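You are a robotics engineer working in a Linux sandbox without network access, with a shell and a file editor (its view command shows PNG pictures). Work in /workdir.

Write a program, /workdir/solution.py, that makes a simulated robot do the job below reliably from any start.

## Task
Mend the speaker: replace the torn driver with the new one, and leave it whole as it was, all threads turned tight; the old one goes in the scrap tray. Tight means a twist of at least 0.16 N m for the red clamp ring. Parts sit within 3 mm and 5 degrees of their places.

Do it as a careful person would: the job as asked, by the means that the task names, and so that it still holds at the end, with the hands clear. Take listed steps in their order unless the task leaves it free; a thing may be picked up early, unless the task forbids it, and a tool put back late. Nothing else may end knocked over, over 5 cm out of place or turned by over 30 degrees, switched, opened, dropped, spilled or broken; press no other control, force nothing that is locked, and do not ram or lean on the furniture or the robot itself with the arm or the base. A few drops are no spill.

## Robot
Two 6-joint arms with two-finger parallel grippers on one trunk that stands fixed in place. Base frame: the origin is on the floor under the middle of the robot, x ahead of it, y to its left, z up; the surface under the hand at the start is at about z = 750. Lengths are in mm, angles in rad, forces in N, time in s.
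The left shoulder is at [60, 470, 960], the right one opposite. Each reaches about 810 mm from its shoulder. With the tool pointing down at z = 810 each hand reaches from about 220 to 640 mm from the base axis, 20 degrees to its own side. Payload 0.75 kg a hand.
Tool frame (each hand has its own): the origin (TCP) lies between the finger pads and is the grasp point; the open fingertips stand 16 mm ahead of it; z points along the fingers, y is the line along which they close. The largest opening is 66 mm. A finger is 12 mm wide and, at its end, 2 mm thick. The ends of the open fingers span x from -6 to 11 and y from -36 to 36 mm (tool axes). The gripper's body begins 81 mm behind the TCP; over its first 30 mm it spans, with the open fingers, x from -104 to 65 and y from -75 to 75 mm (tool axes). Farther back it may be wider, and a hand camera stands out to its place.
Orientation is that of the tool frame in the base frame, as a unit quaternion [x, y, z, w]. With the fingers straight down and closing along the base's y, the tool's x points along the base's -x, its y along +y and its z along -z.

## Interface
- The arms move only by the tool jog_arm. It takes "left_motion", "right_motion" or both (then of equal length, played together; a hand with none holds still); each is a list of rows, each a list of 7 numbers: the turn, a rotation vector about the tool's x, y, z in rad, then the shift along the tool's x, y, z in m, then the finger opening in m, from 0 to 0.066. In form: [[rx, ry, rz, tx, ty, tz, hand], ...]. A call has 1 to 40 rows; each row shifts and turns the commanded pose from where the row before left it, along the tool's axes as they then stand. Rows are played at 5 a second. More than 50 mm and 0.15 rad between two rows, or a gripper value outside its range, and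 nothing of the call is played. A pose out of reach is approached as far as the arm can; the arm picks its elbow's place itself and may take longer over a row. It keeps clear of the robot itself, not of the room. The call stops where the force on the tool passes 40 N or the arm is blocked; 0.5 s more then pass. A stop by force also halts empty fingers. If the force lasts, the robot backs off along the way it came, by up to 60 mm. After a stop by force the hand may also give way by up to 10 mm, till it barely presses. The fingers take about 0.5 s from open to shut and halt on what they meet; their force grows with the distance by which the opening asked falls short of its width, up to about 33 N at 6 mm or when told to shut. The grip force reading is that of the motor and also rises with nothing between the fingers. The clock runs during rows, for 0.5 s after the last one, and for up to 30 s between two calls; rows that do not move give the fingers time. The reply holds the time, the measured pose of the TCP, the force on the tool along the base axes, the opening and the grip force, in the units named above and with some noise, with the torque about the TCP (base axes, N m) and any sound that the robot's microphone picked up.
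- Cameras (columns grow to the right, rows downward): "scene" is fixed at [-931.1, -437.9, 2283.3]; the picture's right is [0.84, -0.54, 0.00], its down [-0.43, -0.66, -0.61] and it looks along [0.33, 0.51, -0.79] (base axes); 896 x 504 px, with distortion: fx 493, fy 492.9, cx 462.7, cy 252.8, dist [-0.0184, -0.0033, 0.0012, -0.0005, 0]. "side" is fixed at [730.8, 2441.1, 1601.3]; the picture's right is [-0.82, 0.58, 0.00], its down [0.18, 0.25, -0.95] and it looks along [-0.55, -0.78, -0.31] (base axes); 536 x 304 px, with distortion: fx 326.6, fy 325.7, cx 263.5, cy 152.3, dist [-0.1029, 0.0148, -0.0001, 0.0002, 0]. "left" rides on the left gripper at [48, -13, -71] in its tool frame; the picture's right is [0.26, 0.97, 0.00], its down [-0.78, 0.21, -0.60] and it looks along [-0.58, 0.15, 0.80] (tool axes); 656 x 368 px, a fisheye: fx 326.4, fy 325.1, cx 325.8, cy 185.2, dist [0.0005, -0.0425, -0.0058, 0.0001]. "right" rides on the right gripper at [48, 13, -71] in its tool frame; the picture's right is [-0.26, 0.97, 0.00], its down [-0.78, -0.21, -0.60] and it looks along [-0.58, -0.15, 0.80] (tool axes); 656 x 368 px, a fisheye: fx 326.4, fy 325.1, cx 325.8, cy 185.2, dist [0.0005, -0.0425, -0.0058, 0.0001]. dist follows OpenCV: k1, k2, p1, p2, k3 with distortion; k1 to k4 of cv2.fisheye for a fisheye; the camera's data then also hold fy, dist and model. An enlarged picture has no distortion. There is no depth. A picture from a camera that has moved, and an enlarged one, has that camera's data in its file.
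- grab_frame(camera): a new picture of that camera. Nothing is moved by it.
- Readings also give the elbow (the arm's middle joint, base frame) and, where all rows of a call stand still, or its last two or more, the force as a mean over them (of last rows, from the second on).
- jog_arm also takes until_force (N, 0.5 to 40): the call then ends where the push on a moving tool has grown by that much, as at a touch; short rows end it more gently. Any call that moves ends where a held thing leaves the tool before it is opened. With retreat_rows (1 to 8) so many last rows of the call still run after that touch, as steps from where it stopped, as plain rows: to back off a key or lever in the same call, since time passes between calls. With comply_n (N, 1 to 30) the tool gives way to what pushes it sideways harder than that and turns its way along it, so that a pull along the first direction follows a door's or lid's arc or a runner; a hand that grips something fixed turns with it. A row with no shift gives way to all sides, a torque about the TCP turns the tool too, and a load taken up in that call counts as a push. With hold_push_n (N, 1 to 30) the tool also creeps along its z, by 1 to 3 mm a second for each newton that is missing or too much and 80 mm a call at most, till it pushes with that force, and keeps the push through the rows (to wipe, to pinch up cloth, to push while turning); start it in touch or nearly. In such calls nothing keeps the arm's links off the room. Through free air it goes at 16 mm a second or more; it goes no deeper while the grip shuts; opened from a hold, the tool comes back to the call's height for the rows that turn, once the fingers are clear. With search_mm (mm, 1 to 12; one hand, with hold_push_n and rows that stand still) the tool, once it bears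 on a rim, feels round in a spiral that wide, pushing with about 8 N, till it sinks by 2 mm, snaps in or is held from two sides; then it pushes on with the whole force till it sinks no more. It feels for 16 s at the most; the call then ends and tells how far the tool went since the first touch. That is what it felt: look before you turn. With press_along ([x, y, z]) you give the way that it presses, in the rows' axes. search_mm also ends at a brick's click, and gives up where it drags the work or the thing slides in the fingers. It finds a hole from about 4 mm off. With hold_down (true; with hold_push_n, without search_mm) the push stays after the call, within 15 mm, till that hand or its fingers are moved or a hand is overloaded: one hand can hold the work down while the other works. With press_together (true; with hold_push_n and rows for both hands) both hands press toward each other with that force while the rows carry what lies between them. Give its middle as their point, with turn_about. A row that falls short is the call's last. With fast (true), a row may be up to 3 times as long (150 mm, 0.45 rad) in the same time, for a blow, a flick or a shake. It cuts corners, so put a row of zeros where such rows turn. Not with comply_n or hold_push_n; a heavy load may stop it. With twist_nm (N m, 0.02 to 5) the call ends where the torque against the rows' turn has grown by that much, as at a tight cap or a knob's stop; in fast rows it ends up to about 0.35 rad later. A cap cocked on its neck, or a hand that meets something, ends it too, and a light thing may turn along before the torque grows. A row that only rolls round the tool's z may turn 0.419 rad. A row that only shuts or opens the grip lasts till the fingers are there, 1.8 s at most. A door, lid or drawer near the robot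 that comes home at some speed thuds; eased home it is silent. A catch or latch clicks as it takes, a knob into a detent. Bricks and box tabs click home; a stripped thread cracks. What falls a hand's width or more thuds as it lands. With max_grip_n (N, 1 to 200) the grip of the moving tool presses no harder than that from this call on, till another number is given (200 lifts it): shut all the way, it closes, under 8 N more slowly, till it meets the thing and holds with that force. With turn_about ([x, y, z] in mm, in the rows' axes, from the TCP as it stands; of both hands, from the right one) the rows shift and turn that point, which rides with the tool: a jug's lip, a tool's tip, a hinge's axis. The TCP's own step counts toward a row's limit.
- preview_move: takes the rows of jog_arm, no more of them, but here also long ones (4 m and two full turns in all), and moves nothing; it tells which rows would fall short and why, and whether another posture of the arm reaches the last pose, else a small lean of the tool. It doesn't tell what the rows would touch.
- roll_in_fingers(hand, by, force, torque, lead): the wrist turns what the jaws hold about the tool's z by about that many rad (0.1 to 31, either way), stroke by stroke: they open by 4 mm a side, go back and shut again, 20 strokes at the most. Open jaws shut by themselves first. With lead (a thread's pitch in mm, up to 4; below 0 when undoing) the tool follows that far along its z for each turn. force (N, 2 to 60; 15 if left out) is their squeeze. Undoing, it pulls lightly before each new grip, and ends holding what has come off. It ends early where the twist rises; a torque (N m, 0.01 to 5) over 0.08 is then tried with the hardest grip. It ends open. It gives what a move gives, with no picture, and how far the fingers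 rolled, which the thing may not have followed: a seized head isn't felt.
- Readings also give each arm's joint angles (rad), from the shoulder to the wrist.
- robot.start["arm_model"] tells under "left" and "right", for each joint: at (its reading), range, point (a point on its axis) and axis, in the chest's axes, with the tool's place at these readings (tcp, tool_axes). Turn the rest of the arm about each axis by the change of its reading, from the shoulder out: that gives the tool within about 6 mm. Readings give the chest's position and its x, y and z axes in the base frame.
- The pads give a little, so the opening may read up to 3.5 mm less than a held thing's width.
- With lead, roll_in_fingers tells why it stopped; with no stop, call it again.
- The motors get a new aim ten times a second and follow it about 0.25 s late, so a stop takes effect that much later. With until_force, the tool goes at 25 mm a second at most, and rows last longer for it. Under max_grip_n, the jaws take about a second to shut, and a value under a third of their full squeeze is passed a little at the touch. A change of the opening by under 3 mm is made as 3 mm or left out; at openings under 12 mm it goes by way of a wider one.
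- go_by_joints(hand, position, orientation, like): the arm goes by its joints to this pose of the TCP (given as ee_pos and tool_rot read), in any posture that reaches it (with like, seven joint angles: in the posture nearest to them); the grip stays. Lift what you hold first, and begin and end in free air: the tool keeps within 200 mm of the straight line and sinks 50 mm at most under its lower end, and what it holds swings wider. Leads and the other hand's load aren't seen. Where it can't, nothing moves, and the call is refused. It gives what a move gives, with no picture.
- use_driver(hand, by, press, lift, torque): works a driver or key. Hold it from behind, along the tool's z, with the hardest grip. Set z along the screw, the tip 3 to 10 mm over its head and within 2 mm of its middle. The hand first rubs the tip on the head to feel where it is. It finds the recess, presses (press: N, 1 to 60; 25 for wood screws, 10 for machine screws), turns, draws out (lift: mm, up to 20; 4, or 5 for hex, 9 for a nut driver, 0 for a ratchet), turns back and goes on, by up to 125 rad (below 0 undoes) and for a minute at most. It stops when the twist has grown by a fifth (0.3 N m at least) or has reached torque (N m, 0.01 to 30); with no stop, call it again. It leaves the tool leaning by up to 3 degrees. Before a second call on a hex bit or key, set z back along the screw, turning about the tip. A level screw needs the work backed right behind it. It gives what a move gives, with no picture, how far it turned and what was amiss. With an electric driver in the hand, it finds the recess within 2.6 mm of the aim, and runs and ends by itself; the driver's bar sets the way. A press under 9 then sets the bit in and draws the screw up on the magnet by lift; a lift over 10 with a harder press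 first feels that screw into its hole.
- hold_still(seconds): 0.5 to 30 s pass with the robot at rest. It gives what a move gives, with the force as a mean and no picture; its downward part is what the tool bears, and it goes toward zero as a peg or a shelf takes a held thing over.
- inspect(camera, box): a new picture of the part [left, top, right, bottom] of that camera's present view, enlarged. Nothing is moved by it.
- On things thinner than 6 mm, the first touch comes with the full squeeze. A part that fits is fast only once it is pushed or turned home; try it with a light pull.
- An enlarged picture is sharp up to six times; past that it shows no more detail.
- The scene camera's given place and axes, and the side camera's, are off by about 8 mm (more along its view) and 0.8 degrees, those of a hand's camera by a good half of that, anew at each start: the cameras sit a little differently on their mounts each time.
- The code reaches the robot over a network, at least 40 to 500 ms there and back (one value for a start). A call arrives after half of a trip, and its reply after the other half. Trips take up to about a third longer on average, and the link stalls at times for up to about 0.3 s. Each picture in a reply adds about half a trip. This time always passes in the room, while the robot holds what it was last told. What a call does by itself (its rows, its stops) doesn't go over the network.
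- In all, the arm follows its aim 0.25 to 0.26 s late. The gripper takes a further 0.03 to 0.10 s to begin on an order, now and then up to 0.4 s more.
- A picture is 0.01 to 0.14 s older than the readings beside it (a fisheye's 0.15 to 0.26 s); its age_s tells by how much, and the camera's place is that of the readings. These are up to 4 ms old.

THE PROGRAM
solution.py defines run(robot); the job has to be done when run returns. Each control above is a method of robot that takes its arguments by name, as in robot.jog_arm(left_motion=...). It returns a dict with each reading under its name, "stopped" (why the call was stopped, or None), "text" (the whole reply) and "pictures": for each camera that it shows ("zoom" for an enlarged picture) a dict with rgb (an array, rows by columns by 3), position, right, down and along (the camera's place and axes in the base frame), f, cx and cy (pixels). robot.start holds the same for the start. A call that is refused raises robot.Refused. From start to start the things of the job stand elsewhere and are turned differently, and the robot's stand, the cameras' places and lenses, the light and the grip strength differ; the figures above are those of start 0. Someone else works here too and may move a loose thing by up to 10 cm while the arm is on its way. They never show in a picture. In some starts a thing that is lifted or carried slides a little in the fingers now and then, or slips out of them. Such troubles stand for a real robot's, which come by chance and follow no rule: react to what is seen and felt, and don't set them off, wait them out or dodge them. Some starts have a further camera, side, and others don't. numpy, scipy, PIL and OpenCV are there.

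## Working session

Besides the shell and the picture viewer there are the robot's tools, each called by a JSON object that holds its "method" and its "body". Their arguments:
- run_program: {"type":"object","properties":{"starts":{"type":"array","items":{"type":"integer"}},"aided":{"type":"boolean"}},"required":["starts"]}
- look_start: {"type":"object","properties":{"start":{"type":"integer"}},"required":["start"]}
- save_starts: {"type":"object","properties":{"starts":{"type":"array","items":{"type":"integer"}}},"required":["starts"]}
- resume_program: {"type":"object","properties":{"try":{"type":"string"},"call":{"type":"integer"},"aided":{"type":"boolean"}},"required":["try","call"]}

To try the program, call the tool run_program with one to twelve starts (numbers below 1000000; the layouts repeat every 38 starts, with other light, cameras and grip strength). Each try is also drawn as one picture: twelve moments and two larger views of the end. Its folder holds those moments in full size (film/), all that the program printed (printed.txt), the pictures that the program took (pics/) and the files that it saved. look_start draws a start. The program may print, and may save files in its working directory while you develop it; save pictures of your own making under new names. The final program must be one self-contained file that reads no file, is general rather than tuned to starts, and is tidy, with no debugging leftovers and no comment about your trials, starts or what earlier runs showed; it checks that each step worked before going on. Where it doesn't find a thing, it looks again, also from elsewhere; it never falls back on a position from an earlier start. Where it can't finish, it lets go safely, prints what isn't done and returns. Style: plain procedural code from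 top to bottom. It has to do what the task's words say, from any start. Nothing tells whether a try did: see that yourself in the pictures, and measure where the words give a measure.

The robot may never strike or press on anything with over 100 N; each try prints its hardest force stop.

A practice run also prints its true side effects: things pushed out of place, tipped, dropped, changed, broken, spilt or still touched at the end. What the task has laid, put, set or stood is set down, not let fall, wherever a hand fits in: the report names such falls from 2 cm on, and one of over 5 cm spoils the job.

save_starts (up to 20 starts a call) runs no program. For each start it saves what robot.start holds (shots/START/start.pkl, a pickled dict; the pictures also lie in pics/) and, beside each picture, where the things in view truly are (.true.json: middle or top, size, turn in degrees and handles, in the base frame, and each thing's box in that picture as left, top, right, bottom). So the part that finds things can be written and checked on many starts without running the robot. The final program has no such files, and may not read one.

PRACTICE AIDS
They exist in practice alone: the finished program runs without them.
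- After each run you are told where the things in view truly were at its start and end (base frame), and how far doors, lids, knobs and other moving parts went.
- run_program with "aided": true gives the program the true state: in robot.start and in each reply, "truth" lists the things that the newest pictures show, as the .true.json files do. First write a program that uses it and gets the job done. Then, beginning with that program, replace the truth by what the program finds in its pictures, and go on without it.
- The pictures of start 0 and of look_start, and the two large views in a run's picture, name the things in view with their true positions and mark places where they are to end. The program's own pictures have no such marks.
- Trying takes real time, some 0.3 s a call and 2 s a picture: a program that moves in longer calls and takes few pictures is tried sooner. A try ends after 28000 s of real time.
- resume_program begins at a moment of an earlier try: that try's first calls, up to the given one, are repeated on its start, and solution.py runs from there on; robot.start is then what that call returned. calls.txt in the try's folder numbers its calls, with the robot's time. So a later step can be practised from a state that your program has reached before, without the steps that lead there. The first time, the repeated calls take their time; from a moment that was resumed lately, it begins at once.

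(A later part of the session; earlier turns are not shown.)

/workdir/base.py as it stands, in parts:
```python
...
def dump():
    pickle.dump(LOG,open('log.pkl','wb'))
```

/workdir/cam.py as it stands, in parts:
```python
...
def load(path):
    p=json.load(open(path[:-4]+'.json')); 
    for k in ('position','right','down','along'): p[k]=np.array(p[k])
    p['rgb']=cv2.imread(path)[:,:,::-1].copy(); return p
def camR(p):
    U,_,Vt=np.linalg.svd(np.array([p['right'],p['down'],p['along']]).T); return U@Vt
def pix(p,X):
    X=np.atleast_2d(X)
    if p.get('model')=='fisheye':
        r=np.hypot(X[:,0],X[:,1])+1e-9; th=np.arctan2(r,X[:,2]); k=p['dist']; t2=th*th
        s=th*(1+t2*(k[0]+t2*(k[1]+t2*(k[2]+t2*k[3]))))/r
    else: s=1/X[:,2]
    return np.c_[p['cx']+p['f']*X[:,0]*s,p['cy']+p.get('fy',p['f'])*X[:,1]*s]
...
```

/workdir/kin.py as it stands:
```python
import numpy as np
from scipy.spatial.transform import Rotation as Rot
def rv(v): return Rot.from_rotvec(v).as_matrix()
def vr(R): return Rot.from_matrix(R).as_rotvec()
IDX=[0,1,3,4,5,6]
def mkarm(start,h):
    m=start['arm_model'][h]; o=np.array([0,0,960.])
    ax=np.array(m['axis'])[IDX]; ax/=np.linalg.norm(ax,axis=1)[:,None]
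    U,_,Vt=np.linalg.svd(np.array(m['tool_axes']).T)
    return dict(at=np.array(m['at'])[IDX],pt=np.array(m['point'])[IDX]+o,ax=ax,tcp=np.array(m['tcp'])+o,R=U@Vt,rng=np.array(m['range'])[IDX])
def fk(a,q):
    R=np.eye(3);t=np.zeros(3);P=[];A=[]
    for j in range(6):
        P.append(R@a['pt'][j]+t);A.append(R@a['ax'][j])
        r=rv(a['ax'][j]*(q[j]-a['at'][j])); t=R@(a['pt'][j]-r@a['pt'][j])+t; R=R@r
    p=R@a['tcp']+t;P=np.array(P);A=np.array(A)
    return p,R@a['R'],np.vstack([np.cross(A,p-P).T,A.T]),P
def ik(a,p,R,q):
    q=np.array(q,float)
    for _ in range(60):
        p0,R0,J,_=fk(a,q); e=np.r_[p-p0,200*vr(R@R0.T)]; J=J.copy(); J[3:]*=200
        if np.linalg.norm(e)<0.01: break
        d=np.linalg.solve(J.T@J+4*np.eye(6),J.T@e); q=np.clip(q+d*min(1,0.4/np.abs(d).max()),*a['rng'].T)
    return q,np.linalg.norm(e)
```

View /workdir/tmp/m.png

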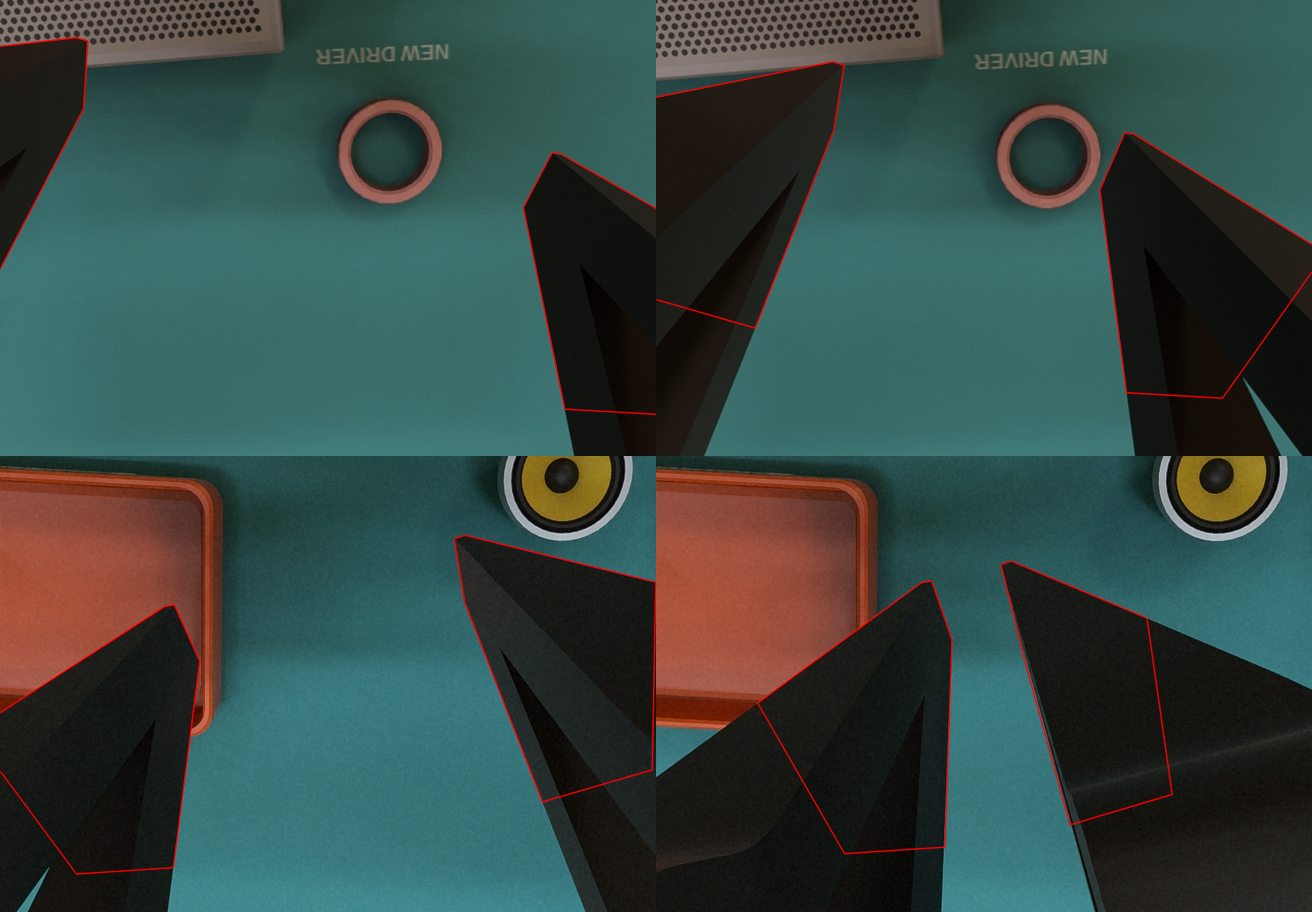

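```bash
cd /workdir; cat > vis.py <<'EOF'
from cam import *
from kin import rv,vr
from scipy.spatial import ConvexHull
MOUNT={'left':([48,-12.8,-70.7],[-0.544,-0.4183,1.2641]),'right':([48,12.8,-70.7],[-0.4484,-0.5822,1.759])}
def frame(R=np.eye(3),t=(0,0,0)):
    T=np.eye(4);T[:3,:3]=R;T[:3,3]=t;return T
def inv(T): return frame(T[:3,:3].T,-T[:3,:3].T@T[:3,3])
def put(T,P): return np.asarray(P,float)@T[:3,:3].T+T[:3,3]
def nudge(x): return frame(rv(x[3:]),x[:3])
def mount0(h): return frame(rv(MOUNT[h][1]),MOUNT[h][0])
def camT(p): return frame(camR(p),p['position'])
def seg(a,b,out,w,step=2.,trim=1.):
    a,b=np.array(a,float),np.array(b,float);n=np.linalg.norm(b-a);s=np.linspace(trim,n-trim,max(2,int(n/step)))[:,None]
    return np.hstack([a+(b-a)*s/n,np.tile([*(b-a)/n,*out,*w],(len(s),1))])
def circ(r,z,w,c=(0,0),n=72):
    a=np.arange(n)*2*np.pi/n;u=np.c_[np.cos(a),np.sin(a),0*a]
    return np.hstack([u*r+[*c,z],np.c_[-u[:,1],u[:,0],0*a],u,np.tile(w,(n,1))])
FING=np.array([7.31,-2.74,1.5,11.85,-13.,15.04,13.26,-11.,0.25,2.8,0])
def finger(gap,sg,m=None):
    xa,xb,t,xc,xd,T,xe,xf,zo,y0,yo=FING if m is None else m
    V=np.array([[xa,0,16],[xb,0,16],[xa,t,16+zo],[xb,t,16+zo],[xc,y0,-14],[xd,y0,-14],[xe,T,-14],[xf,T,-14]],float)
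    V[:,1]=sg*(V[:,1]+gap/2+yo); return V
def outline(V,eye,w,step=1.,skip=()):
    d=V-eye;z=d.mean(0);z/=np.linalg.norm(z);x=np.cross(z,[0.3,0.9,0.1]);x/=np.linalg.norm(x)
    H=ConvexHull(np.c_[d@x,d@np.cross(z,x)]/(d@z)[:,None]).vertices;out=[]
    for i,j in zip(H,np.roll(H,-1)):
        if i in skip and j in skip: continue
        n=np.cross(d[i],d[j]);n*=-np.sign(n@z)/np.linalg.norm(n)
        out.append(seg(V[i],V[j],n,w,step,min(0.7,np.linalg.norm(V[i]-V[j])/3)))
    return np.vstack(out)
def finger_model(gap,m=None):
    return lambda eye:np.vstack([outline(finger(gap,sg,m),eye,(0.33,0.33,0.33),0.7,(4,5,6,7)) for sg in (1,-1)])
def finger_mask(p,mount,gap):
    M=np.zeros(p['rgb'].shape[:2],np.uint8)
    for sg in (1,-1):
        V=finger(gap,sg);V=np.vstack([V[:4],V[:4]+(V[4:]-V[:4])*2.3])
        s=np.linspace(0,1,8)[:,None,None,None];P=(V[:,None]*s+V[None]*(1-s)).reshape(-1,3)
        X=put(inv(mount),P);uv=pix(p,X[X[:,2]>8])
        cv2.fillConvexPoly(M,cv2.convexHull(np.clip(uv,-3000,3000).astype(np.int32)),1)
    return M
def sample(im,q): return cv2.remap(im,q[...,0].astype(np.float32),q[...,1].astype(np.float32),cv2.INTER_LINEAR,borderMode=cv2.BORDER_REPLICATE)
def find(p,T,E,reach,least=2.):
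    if 'soft' not in p: p['soft']=cv2.GaussianBlur(p['rgb'].astype(np.float32),(0,0),0.8)
    X=put(T,E[:,:3]);uv=pix(p,X);t=pix(p,put(T,E[:,:3]+0.05*E[:,3:6]))-uv;t/=np.linalg.norm(t,axis=1)[:,None]+1e-12
    n=np.c_[t[:,1],-t[:,0]];n*=np.where(((pix(p,put(T,E[:,:3]+0.05*E[:,6:9]))-uv)*n).sum(1)<0,-1,1)[:,None]
    L=int(np.ceil(max(2.5,reach*p['f']/np.median(np.linalg.norm(X,axis=1)))))+2;o=np.arange(-L,L+1);H,W=p['rgb'].shape[:2]
    q=uv[:,None]+o[None,:,None]*n[:,None]
    v=(sum(sample(p['soft'],q+k*t[:,None]) for k in (-2,-1,0,1,2))/5*E[:,None,9:12]).sum(2)
    g=np.gradient(v,axis=1)
    bad=(q[...,0]<2)|(q[...,0]>W-3)|(q[...,1]<2)|(q[...,1]>H-3)
    if 'mask' in p: bad|=sample(p['mask'],q)>0
    sc=np.where(bad,0,g)*(1-0.5*(o/L)**2);k=np.argmax(sc[:,1:-1],1)+1;i=np.arange(len(k))
    a,b,c=g[i,k-1],g[i,k],g[i,k+1];seen=~bad[:,L]&(X[:,2]>5)
    ok=seen&(b>=least)&(b>=a)&(b>=c)&~bad[i,k]
    off=o[k]+0.5*(a-c)/np.minimum(a-2*b+c,-1e-6)
    return uv+off[:,None]*n,n,ok,seen,b
def fit(p,T,model,reaches,sig=(20,20,20,.1,.1,.1),least=2.,prior=None):
    """T: object in camera frame"""
    T0=T if prior is None else prior;sig=np.array(sig,float)
    for reach in reaches:
        E=model(inv(T)[:3,3]);uv,n,ok,seen,st=find(p,T,E,reach,least)
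        if ok.sum()<12: return T,dict(good=0,n=0,seen=0,rms=9,cov=np.diag(sig**2),E=E,uv=uv,ok=ok)
        P=E[ok,:3];px=p['f']/np.median(np.linalg.norm(put(T,P),axis=1))
        for it in range(6):
            f=lambda T:((pix(p,put(T,P))-uv[ok])*n[ok]).sum(1)
            r=f(T);J=np.array([(f(T@nudge(d))-r)/1e-4 for d in np.eye(6)*1e-4]).T
            s=max(0.5,reach*px*(0.5,0.35,0.25,0.2,0.15,0.15)[it]);w=1/(1+(r/s)**2)**2/(s*s*4)
            D=inv(T0)@T;e=np.r_[D[:3,3],vr(D[:3,:3])];A=J.T@(J*w[:,None])+np.diag(sig**-2)
            T=T@nudge(-np.linalg.solve(A,J.T@(w*r)+e/sig**2))
    r=f(T);inl=np.abs(r)<max(1.0,0.35*px)
    return T,dict(good=inl.sum()/max(seen.sum(),1),n=inl.sum(),seen=seen.mean(),rms=np.sqrt(np.mean(r[inl]**2)) if inl.any() else 9,cov=np.linalg.inv(A),E=E,uv=uv,ok=ok,r=r)
def draw(p,T,info,sc=1):
    im=cv2.resize(p['rgb'][:,:,::-1].copy(),None,fx=sc,fy=sc,interpolation=cv2.INTER_CUBIC)
    for u in (pix(p,put(T,info['E'][:,:3]))+0.5)*sc-0.5: cv2.circle(im,(int(u[0]*16),int(u[1]*16)),12,(0,255,255),-1,cv2.LINE_AA,4)
    return im
def rect(a,b,z,w,step=2.):
    return np.vstack([seg([-a,s*b,z],[a,s*b,z],[0,s,0],w,step,2) for s in (1,-1)]+[seg([s*a,-b,z],[s*a,b,z],[s,0,0],w,step,2) for s in (1,-1)])
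def calib_mount(p,h,gap):
    best=None
    for dx in (0,-6,6):
        for dy in (0,-6,6):
            T,i=fit(p,inv(mount0(h))@frame(t=(dx,dy,0)),finger_model(gap),(6,4,2,1,0.5),(5,5,5,.006,.006,.006),prior=inv(mount0(h)))
            if best is None or i['good']>best[1]['good']: best=(T,i)
            if best[1]['good']>0.8: return inv(best[0]),best[1]
    return inv(best[0]),best[1]
EOF
cat > fit4.py <<'EOF'
from vis import *
A={'left':[],'right':[]}
for s in range(38):
    d=pickle.load(open(f'shots/{s}/start.pkl','rb'))
    for h in A:
        M,i=calib_mount(d['pictures'][h],h,d[h+'_finger_gap']); D=inv(mount0(h))@M
        A[h].append(np.r_[M[:3,3]-mount0(h)[:3,3],np.degrees(vr(M[:3,:3]@mount0(h)[:3,:3].T)),i['good']])
        if s in (0,1,3,4) or i['good']<0.7: print(s,h,A[h][-1],i['rms'],d[h+'_finger_gap'])
for h in A: print(h,np.mean(A[h],0),np.std(A[h],0))
EOF
time python3 fit4.py
```

```text
0 left [ 0.87  0.66 -1.37 -0.54  0.13 -0.08  1.  ] 0.16076466076136794 66.0
0 right [ 2.3   1.46 -0.06 -0.07 -0.05 -0.14  1.  ] 0.10479295295820362 66.0
1 left [-6.94  3.59  6.82 -0.17  0.13 -0.4   0.99] 0.1678216856590557 66.0
1 right [-3.6  -1.33  6.5  -0.25 -0.08  0.37  0.99] 0.10943128497082943 66.0
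3 left [ 2.63  2.09 -4.93 -0.15  0.13 -0.13  1.  ] 0.15533017280132586 65.9
3 right [ 1.26 -0.47  3.45 -0.02 -0.08  0.35  0.97] 0.14472059459970363 65.9
4 left [-6.05 -4.29  2.99 -0.38  0.19 -0.13  0.99] 0.22532403770947976 65.9
4 right [-4.52 -1.03  3.23 -0.11 -0.26  0.12  1.  ] 0.12768663137583872 65.9
left [-1.17  0.74 -0.23 -0.05 -0.02 -0.06  0.98] [3.29 2.73 4.78 0.19 0.2  0.24 0.03]
right [-1.72  0.55  0.31 -0.02 -0.03  0.07  0.99] [3.67 2.33 4.28 0.18 0.16 0.27 0.03]
real	0m4.857s
user	0m4.712s
sys	0m0.208s
```

```bash
cd /workdir; cat > fit5.py <<'EOF'
from vis import *
from kin import *
G=rect(60,30,0,(-1,0,0))
OUT={}; ims=[]
for run in ('007_start0','007_start1','007_start3','007_start4'):
    L=pickle.load(open(f'runs/{run}/log.pkl','rb')); last=None; M={}
    g=[t for t in L[0][1]['truth'] if 'grille' in t['name']][0]; W=frame(rv([0,0,np.radians(g['yaw'])]),[*g['centre'][:2],813])
    for tag,r in L:
        if 'time' in r: last=r
        if tag=='finger66' and 'zoom' in r['pictures']:
            p=r['pictures']['zoom']; h='left' if p['position'][1]>0 else 'right'
            M[h],i=calib_mount(p,h,last[h+'_finger_gap'])
        if tag=='pose' and r['pictures']:
            h=list(r['pictures'])[0]; p=r['pictures'][h]
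            p['mask']=cv2.dilate(finger_mask(p,M[h],66),np.ones((5,5),np.uint8))
            Tt=camT(p)@inv(mount0(h)); T0=inv(Tt@M[h])@W; best=None
            for dx in (0,-15,15):
                for dy in (0,-15,15):
                    T,i=fit(p,T0@frame(t=(dx,dy,0)),lambda e:G,(14,8,4,2,1,0.7),least=8)
                    if best is None or i['good']>best[1]['good']: best=(T,i)
                if best[1]['good']>0.9: break
            T,i=best; Ttrue=W@inv(T)@inv(M[h])
            if run in('007_start1',): print(run,h,'%.2f %.2f %.2f'%(i['good'],i['seen'],i['rms']),'dpos',Ttrue[:3,3]-Tt[:3,3],'drot',np.degrees(vr(Ttrue[:3,:3]@Tt[:3,:3].T)),'sd',np.degrees(np.sqrt(np.diag(i['cov']))[3:]))
            OUT.setdefault((run,h),[]).append(dict(T=T,good=i['good'],seen=i['seen'],cov=i['cov'],Tt=Tt,M=M[h],W=W,r={k:v for k,v in last.items() if k!='pictures'},arm=mkarm(L[0][1],h)))
            ims.append(draw(p,T,i))
pickle.dump(OUT,open('tmp/poses.pkl','wb'))
cv2.imwrite('tmp/m.png',np.vstack([np.hstack([ims[40],ims[60]]),np.hstack([ims[90],ims[120]])]))
EOF
time python3 fit5.py
```

```text
007_start1 left 1.00 1.00 0.06 dpos [-0.94  4.82  0.51] drot [-0.58  2.51  4.2 ] sd [0.35 0.51 0.25]
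007_start1 left 1.00 1.00 0.04 dpos [-0.95  5.01 -0.12] drot [-0.69  2.67  4.5 ] sd [0.34 0.49 0.28]
007_start1 left 1.00 0.98 0.05 dpos [-0.71  4.96  0.07] drot [-0.64  2.82  4.45] sd [0.33 0.5  0.3 ]
007_start1 left 1.00 1.00 0.09 dpos [0.09 4.54 2.79] drot [-0.54  2.77  4.54] sd [0.6  0.34 0.13]
007_start1 left 1.00 1.00 0.09 dpos [-0.97  4.39  1.76] drot [-0.65  2.45  4.75] sd [0.53 0.37 0.17]
007_start1 left 1.00 0.94 0.11 dpos [-0.7   4.07  2.3 ] drot [-0.62  2.56  4.94] sd [0.55 0.34 0.16]
007_start1 left 1.00 0.97 0.06 dpos [-1.28  4.97  1.05] drot [-0.5   2.29  4.21] sd [0.4  0.46 0.22]
007_start1 left 0.98 1.00 0.13 dpos [-0.04  4.76  1.95] drot [-0.73  2.72  4.8 ] sd [0.46 0.27 0.13]
007_start1 left 1.00 0.89 0.08 dpos [ 0.09  5.56 -0.48] drot [-0.99  2.81  4.27] sd [0.35 0.45 0.28]
007_start1 left 1.00 0.88 0.07 dpos [ 0.23  5.64 -0.98] drot [-1.11  2.84  4.24] sd [0.25 0.47 0.28]
007_start1 left 1.00 0.96 0.08 dpos [ 0.23  5.26 -0.7 ] drot [-1.09  2.85  4.27] sd [0.23 0.38 0.19]
007_start1 left 1.00 1.00 0.06 dpos [ 0.16  5.03 -0.35] drot [-0.92  2.78  4.67] sd [0.27 0.37 0.22]
007_start1 left 1.00 1.00 0.06 dpos [-1.49  4.59  0.4 ] drot [-0.72  2.4   4.29] sd [0.43 0.52 0.22]
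007_start1 left 1.00 0.89 0.10 dpos [-2.23  4.34  0.4 ] drot [-0.58  1.82  4.42] sd [0.91 0.54 0.22]
007_start1 right 1.00 1.00 0.08 dpos [-2.42 -6.37  1.51] drot [3.56 6.04 3.74] sd [1.06 0.45 0.12]
007_start1 right 1.00 1.00 0.07 dpos [-3.67 -4.64  3.01] drot [3.33 4.85 1.73] sd [0.32 0.46 0.22]
007_start1 right 1.00 1.00 0.06 dpos [-4.91 -4.74  2.53] drot [3.32 5.   2.66] sd [0.41 0.62 0.26]
007_start1 right 1.00 1.00 0.06 dpos [-4.52 -5.49  1.5 ] drot [3.05 5.4  2.33] sd [0.33 0.53 0.25]
007_start1 right 1.00 1.00 0.09 dpos [-3.55 -5.99  4.12] drot [4.21 4.22 4.01] sd [0.54 0.52 0.17]
007_start1 right 1.00 1.00 0.08 dpos [-3.99 -6.15  5.71] drot [4.45 3.82 4.54] sd [0.6  0.64 0.2 ]
007_start1 right 1.00 1.00 0.07 dpos [-2.89 -5.6   5.02] drot [3.98 4.19 3.83] sd [0.44 0.46 0.21]
007_start1 right 1.00 1.00 0.07 dpos [-3.83 -3.9   4.81] drot [4.03 4.69 2.61] sd [0.31 0.55 0.26]
007_start1 right 1.00 0.78 0.06 dpos [-6.26 -5.41  0.1 ] drot [3.9  4.34 2.94] sd [2.68 1.01 0.6 ]
007_start1 right 1.00 0.61 0.04 dpos [-5.6  -5.67 -4.05] drot [3.57 3.49 2.09] sd [3.57 1.04 0.72]
007_start1 right 1.00 1.00 0.06 dpos [ 1.86 -4.74  6.97] drot [5.56 3.57 2.87] sd [0.43 0.33 0.18]
007_start1 right 1.00 1.00 0.06 dpos [ 1.87 -6.04  6.76] drot [5.92 3.53 3.96] sd [0.45 0.39 0.22]
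007_start1 right 1.00 1.00 0.06 dpos [ 1.76 -5.74  5.77] drot [6.2  3.64 3.87] sd [0.38 0.34 0.24]
007_start1 right 0.99 0.96 0.13 dpos [-1.2  -5.83  1.13] drot [2.83 6.06 3.01] sd [0.87 0.37 0.11]
007_start1 right 1.00 0.84 0.08 dpos [-3.85 -6.44  1.11] drot [3.08 5.51 3.08] sd [1.89 0.5  0.13]
007_start1 right 1.00 0.84 0.06 dpos [-1.46 -6.44  1.86] drot [3.73 5.76 2.48] sd [0.97 0.3  0.13]
real	0m16.428s
user	0m16.095s
sys	0m0.444s
```

View /workdir/tmp/m.png

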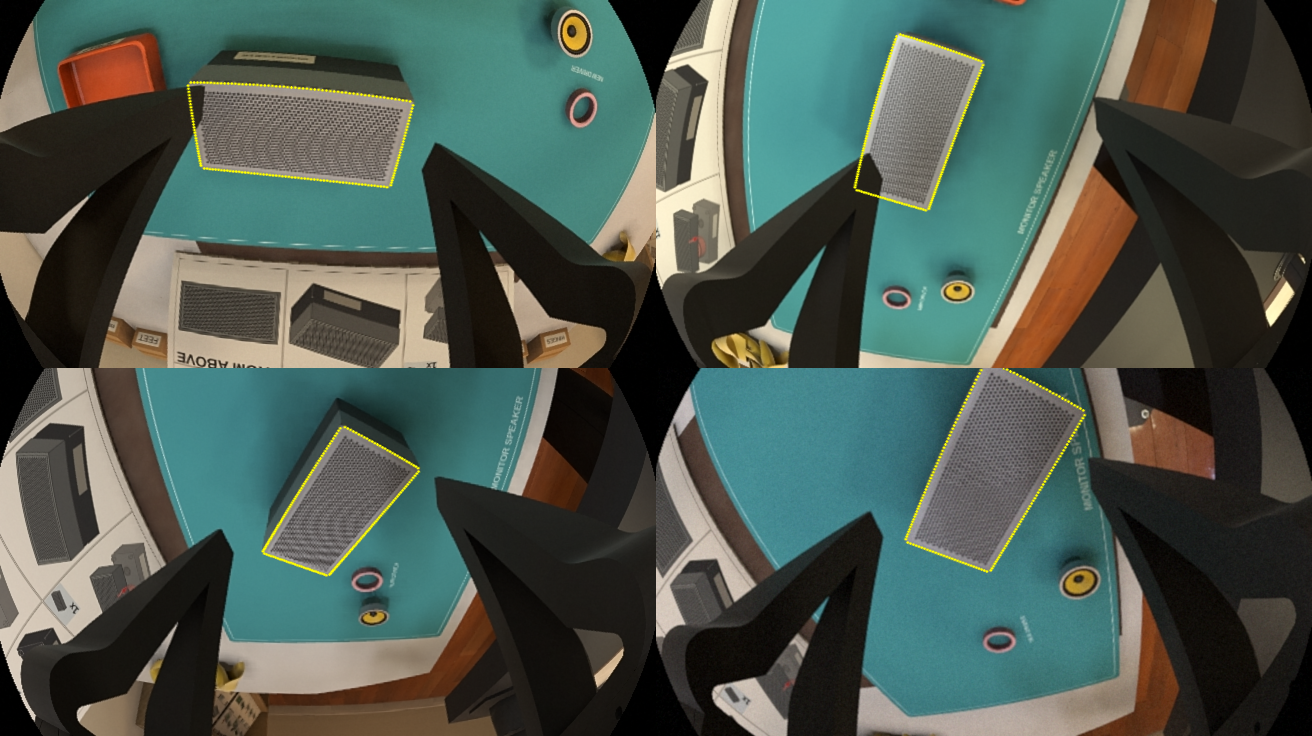

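```bash
cd /workdir; cat > fit6.py <<'EOF'
from vis import *
from kin import *
from scipy.optimize import least_squares
OUT=pickle.load(open('tmp/poses.pkl','rb'))
for key,D in OUT.items():
    h=key[1]; a=D[0]['arm']; qp=None
    for d in D:
        q=np.array(d['r'][h+'_joint angles'])[IDX]; d['q'],_=ik(a,d['Tt'][:3,3],d['Tt'][:3,:3],q)
    D=[d for d in D if d['good']>0.9 and d['seen']>0.8]
    print(key,len(D))
    def res(x,mode,raw=False):
        out=[]
        for d in D:
            q=d['q'].copy()
            if mode>=1: q=q+x[12:18]
            if mode>=2:
                p,R,J,P=fk(a,d['q']); q=q+x[18:24]*J[2]/500
            if mode>=3: q=q+x[24:30]*np.sin(d['q']-D[0]['q'])
            p,R,_,_=fk(a,q)
            Tc=frame(R,p)@nudge(x[6:12])@d['M']; W=d['W']@nudge(x[:6])
            E=inv(d['T'])@inv(Tc)@W; e=np.r_[E[:3,3],vr(E[:3,:3])]
            out.append(e/np.array([.5,.5,.5,.004,.004,.003]) if not raw else np.r_[e[:3],np.degrees(e[3:])])
        if raw: return np.array(out)
        return np.r_[np.ravel(out),x[:6]/[10,10,10,.1,.1,.1],x[6:12]/[10,10,10,.1,.1,.1],x[12:]/0.03]
    for mode in (0,1,2):
        s=least_squares(res,np.zeros(30),args=(mode,),x_scale=np.r_[1,1,1,.01,.01,.01,1,1,1,np.ones(21)*.01])
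        print('  ',mode,res(s.x,mode,True).std(0),'W',s.x[:3].round(1),np.degrees(s.x[3:6]).round(1),'tool',s.x[6:9].round(1),np.degrees(s.x[9:12]).round(1),'q',np.degrees(s.x[12:18]).round(1) if mode else '',np.degrees(s.x[18:24]).round(1) if mode>1 else '')
    if key in (('007_start1','right'),):
        for d,e in zip(D,res(s.x,mode,True)): print('      ',d['q'],e)
EOF
time python3 fit6.py
```

```text
('007_start0', 'left') 12
   0 [0.7  0.98 1.67 0.34 0.23 0.27] W [3.  3.7 1.9] [ 1.5 -0.3 -1.4] tool [ 1.4  2.7 -2.1] [ 0.1 -0.4  0.1] q  
   1 [0.2  0.27 0.31 0.32 0.22 0.11] W [ 1.6 -3.   3.6] [-0.1 -1.6  0.4] tool [2.  0.8 2.4] [ 0.1 -0.3 -0.4] q [-0.8 -1.1  0.7  2.2  0.3  0. ] 
   2 [0.19 0.26 0.33 0.32 0.21 0.11] W [ 0.4 -3.7  0.7] [-0.2 -1.3  0.4] tool [2.  0.8 3.4] [ 0.1 -0.3 -0.5] q [-0.8 -1.   0.8  2.1  0.3  0. ] [-0.   0.  -0.  -1.2 -0.4  0. ]
('007_start0', 'right') 14
   0 [1.17 1.05 1.95 0.35 0.18 0.41] W [12.3  3.5  3.5] [ 0.5 -2.1  1.4] tool [ 5.6 -1.9 -9.3] [-0.7 -0.3 -2. ] q  
   1 [0.16 0.19 0.24 0.12 0.08 0.07] W [-3.6  0.8  0.2] [-0.2  0.2  0.6] tool [ 1.9  0.1 -0.5] [-0.3 -0.  -1.5] q [-0.4 -0.4  0.1  2.3 -1.6 -0.1] 
   2 [0.17 0.19 0.23 0.12 0.08 0.07] W [-3.5  0.8  0.7] [-0.2  0.2  0.6] tool [ 1.9  0.1 -1. ] [-0.3 -0.  -1.5] q [-0.4 -0.4  0.3  2.3 -1.6 -0.1] [-0.  -0.   0.2  0.4 -0.  -0. ]
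('007_start1', 'left') 14
   0 [0.44 1.17 1.89 0.23 0.15 0.24] W [ 2.7  6.  -2.4] [ 2.4  1.  -0.6] tool [0.4 0.7 3.3] [-0.4  0.1 -3.8] q  
   1 [0.21 0.15 0.29 0.23 0.16 0.11] W [ 3.3 -1.3 -0.4] [-0.4 -0.5 -0.2] tool [ 1.  -0.   0.9] [-0.1  0.2 -3.1] q [-1.1 -0.1  0.   2.9  0.6  0.3] 
   2 [0.2  0.14 0.29 0.23 0.16 0.11] W [ 3.2 -1.5 -0.5] [-0.4 -0.5 -0.2] tool [0.9 0.  0.6] [-0.1  0.2 -3. ] q [-1.1 -0.1 -0.   2.9  0.7  0.3] [-0.  -0.  -0.  -0.2  0.5  0. ]
('007_start1', 'right') 14
   0 [2.2  3.56 8.51 0.51 0.8  0.77] W [ 1.9 13.4 -4.7] [ 5.2 -3.2  1.1] tool [ 1.2 -0.9  1.6] [ 0.4 -0.2 -4.3] q  
   1 [0.21 0.28 0.35 0.21 0.25 0.1 ] W [ -3.4  -6.4 -17.1] [-1.7 -1.1 -0.4] tool [ 1.8 -0.1 -2.3] [-0.3  0.1 -4.3] q [-2.   1.9 -0.2  6.6  0.6 -0.4] 
   2 [0.2  0.28 0.3  0.22 0.25 0.1 ] W [ -3.3  -6.4 -14.5] [-1.6 -1.  -0.4] tool [ 1.9 -0.1 -3.7] [-0.3  0.  -4.3] q [-2.   1.4 -0.4  6.6  0.6 -0.4] [ 0.  -0.2 -0.5  0.5  1.5  0. ]
       [ 0.88  0.78  0.65 -0.17  1.91 -0.77] [-0.09 -0.18  0.25 -0.01 -0.05 -0.02]
       [ 0.91  0.58  1.17 -0.02  1.38  0.54] [-0.17  0.12 -0.2  -0.09 -0.33 -0.17]
       [ 0.93  0.59  1.02 -0.04  1.56  0.54] [ 0.21  0.32 -0.11  0.08 -0.27 -0.17]
       [ 0.96  0.63  1.03 -0.09  1.53  0.58] [ 0.1   0.3  -0.13 -0.09 -0.22 -0.15]
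       [0.92 0.88 0.59 0.03 1.68 1.52] [ 0.05 -0.    0.07  0.14  0.41  0.15]
       [0.91 0.9  0.47 0.1  1.79 1.47] [-0.14 -0.21  0.18  0.32  0.33  0.09]
       [0.96 0.9  0.57 0.12 1.69 1.53] [ 0.01 -0.09 -0.31  0.16  0.05  0.05]
       [0.93 0.69 0.95 0.07 1.58 1.04] [-0.06 -0.14 -0.28  0.08 -0.18 -0.03]
       [ 0.64  0.71  0.92  0.14  1.52 -1.63] [-0.48 -0.25  0.02 -0.24  0.21  0.04]
       [ 0.6   0.82  0.63  0.11  1.77 -1.6 ] [ 0.02  0.62 -0.   -0.09  0.2  -0.04]
       [ 0.57  0.89  0.58  0.07  1.82 -1.66] [ 0.25  0.3  -0.52  0.02  0.19  0.04]
       [ 0.89  0.78  0.79 -0.15  1.68 -1.09] [-0.13 -0.08 -0.04 -0.31 -0.44  0.07]
       [ 0.9   0.72  0.83 -0.18  1.74 -1.16] [ 0.17 -0.46  0.68  0.42 -0.01  0.04]
       [ 0.84  0.66  1.01 -0.13  1.57 -1.26] [ 0.29 -0.24  0.44 -0.38  0.11  0.1 ]
('007_start3', 'left') 12
   0 [0.7  0.64 1.09 0.18 0.2  0.25] W [-8.8 -2.2  1.3] [-1.4  1.8 -0.2] tool [ 2.1 -0.2 -5.4] [-0.2  0.1  1.2] q  
   1 [0.18 0.16 0.24 0.2  0.19 0.11] W [1.6 4.2 2.5] [-0.2 -0.2  0.2] tool [ 1.6 -0.7 -2.7] [-0.1  0.1  0.7] q [-0.  -0.  -0.5  1.4 -1.2 -0.1] 
   2 [0.18 0.15 0.24 0.2  0.18 0.11] W [1.4 3.7 0.9] [-0.3 -0.1  0.3] tool [ 1.6 -0.8 -1.8] [-0.1  0.1  0.6] q [-0.   0.  -0.3  1.4 -1.2 -0.1] [-0.   0.   0.3 -0.9 -0.1 -0. ]
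('007_start3', 'right') 17
   0 [0.73 1.17 2.68 0.42 0.35 0.37] W [-4.  -7.2 -2.8] [-1.6  1.4  0. ] tool [1.1 2.7 3.3] [ 0.3 -0.  -2.4] q  
   1 [0.25 0.41 0.44 0.15 0.12 0.13] W [5.5 0.9 3. ] [ 0.2  0.3 -0.2] tool [ 3.3  1.  -2.3] [ 0.1 -0.4 -1.2] q [ 0.6 -0.1 -0.3 -2.4  1.5 -0.1] 
   2 [0.2  0.33 0.41 0.16 0.12 0.12] W [4.7 1.1 2.3] [ 0.2  0.3 -0. ] tool [ 3.3  0.7 -2.6] [ 0.2 -0.6 -1.4] q [ 0.6  0.8 -0.2 -2.4  1.7 -0.1] [-0.   0.5  0.6 -0.8  0.8  0. ]
('007_start4', 'left') 11
   0 [0.77 0.41 0.92 0.28 0.24 0.14] W [ 2.2 -0.8 -1.5] [-0.4 -1.3  0.6] tool [ 1.7 -0.1  2.2] [-0.2  0.2  2. ] q  
   1 [0.17 0.2  0.35 0.26 0.23 0.12] W [-1.3 -1.4 -1.2] [-0.4 -0.1  0.2] tool [ 1.7  0.3 -0.6] [-0.2  0.2  1.9] q [ 0.3  0.1  0.3 -1.1 -0.1 -0.2] 
   2 [0.19 0.18 0.34 0.26 0.21 0.12] W [-1.1 -1.2  0.7] [-0.4 -0.2  0.2] tool [ 1.7  0.3 -2.4] [-0.2  0.2  1.9] q [ 0.2  0.3  0.6 -1.  -0.1 -0.2] [-0.   0.2  0.5  0.8  0.7  0. ]
('007_start4', 'right') 18
   0 [0.21 0.22 0.38 0.19 0.26 0.13] W [ 0.1 -0.7 -2. ] [-0.1  0.3 -0.3] tool [2.6 0.6 0.5] [-0.1 -0.5  3.2] q  
   1 [0.19 0.22 0.34 0.19 0.25 0.11] W [-0.8  0.1 -0.2] [ 0.1  0.5 -0.1] tool [2.6 0.5 0.1] [-0.1 -0.5  2.9] q [ 0.1  0.  -0.3 -0.3  0.2  0.3] 
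   2 [0.18 0.23 0.34 0.18 0.25 0.1 ] W [ 0.1  0.2 -3.7] [ 0.1  0.2 -0.1] tool [2.6 0.4 1.7] [-0.1 -0.5  2.9] q [ 0.1  0.1  0.1 -0.3  0.2  0.3] [ 0.  -0.1  0.6 -1.  -1.  -0. ]
real	0m20.719s
user	0m20.798s
sys	0m0.073s
```

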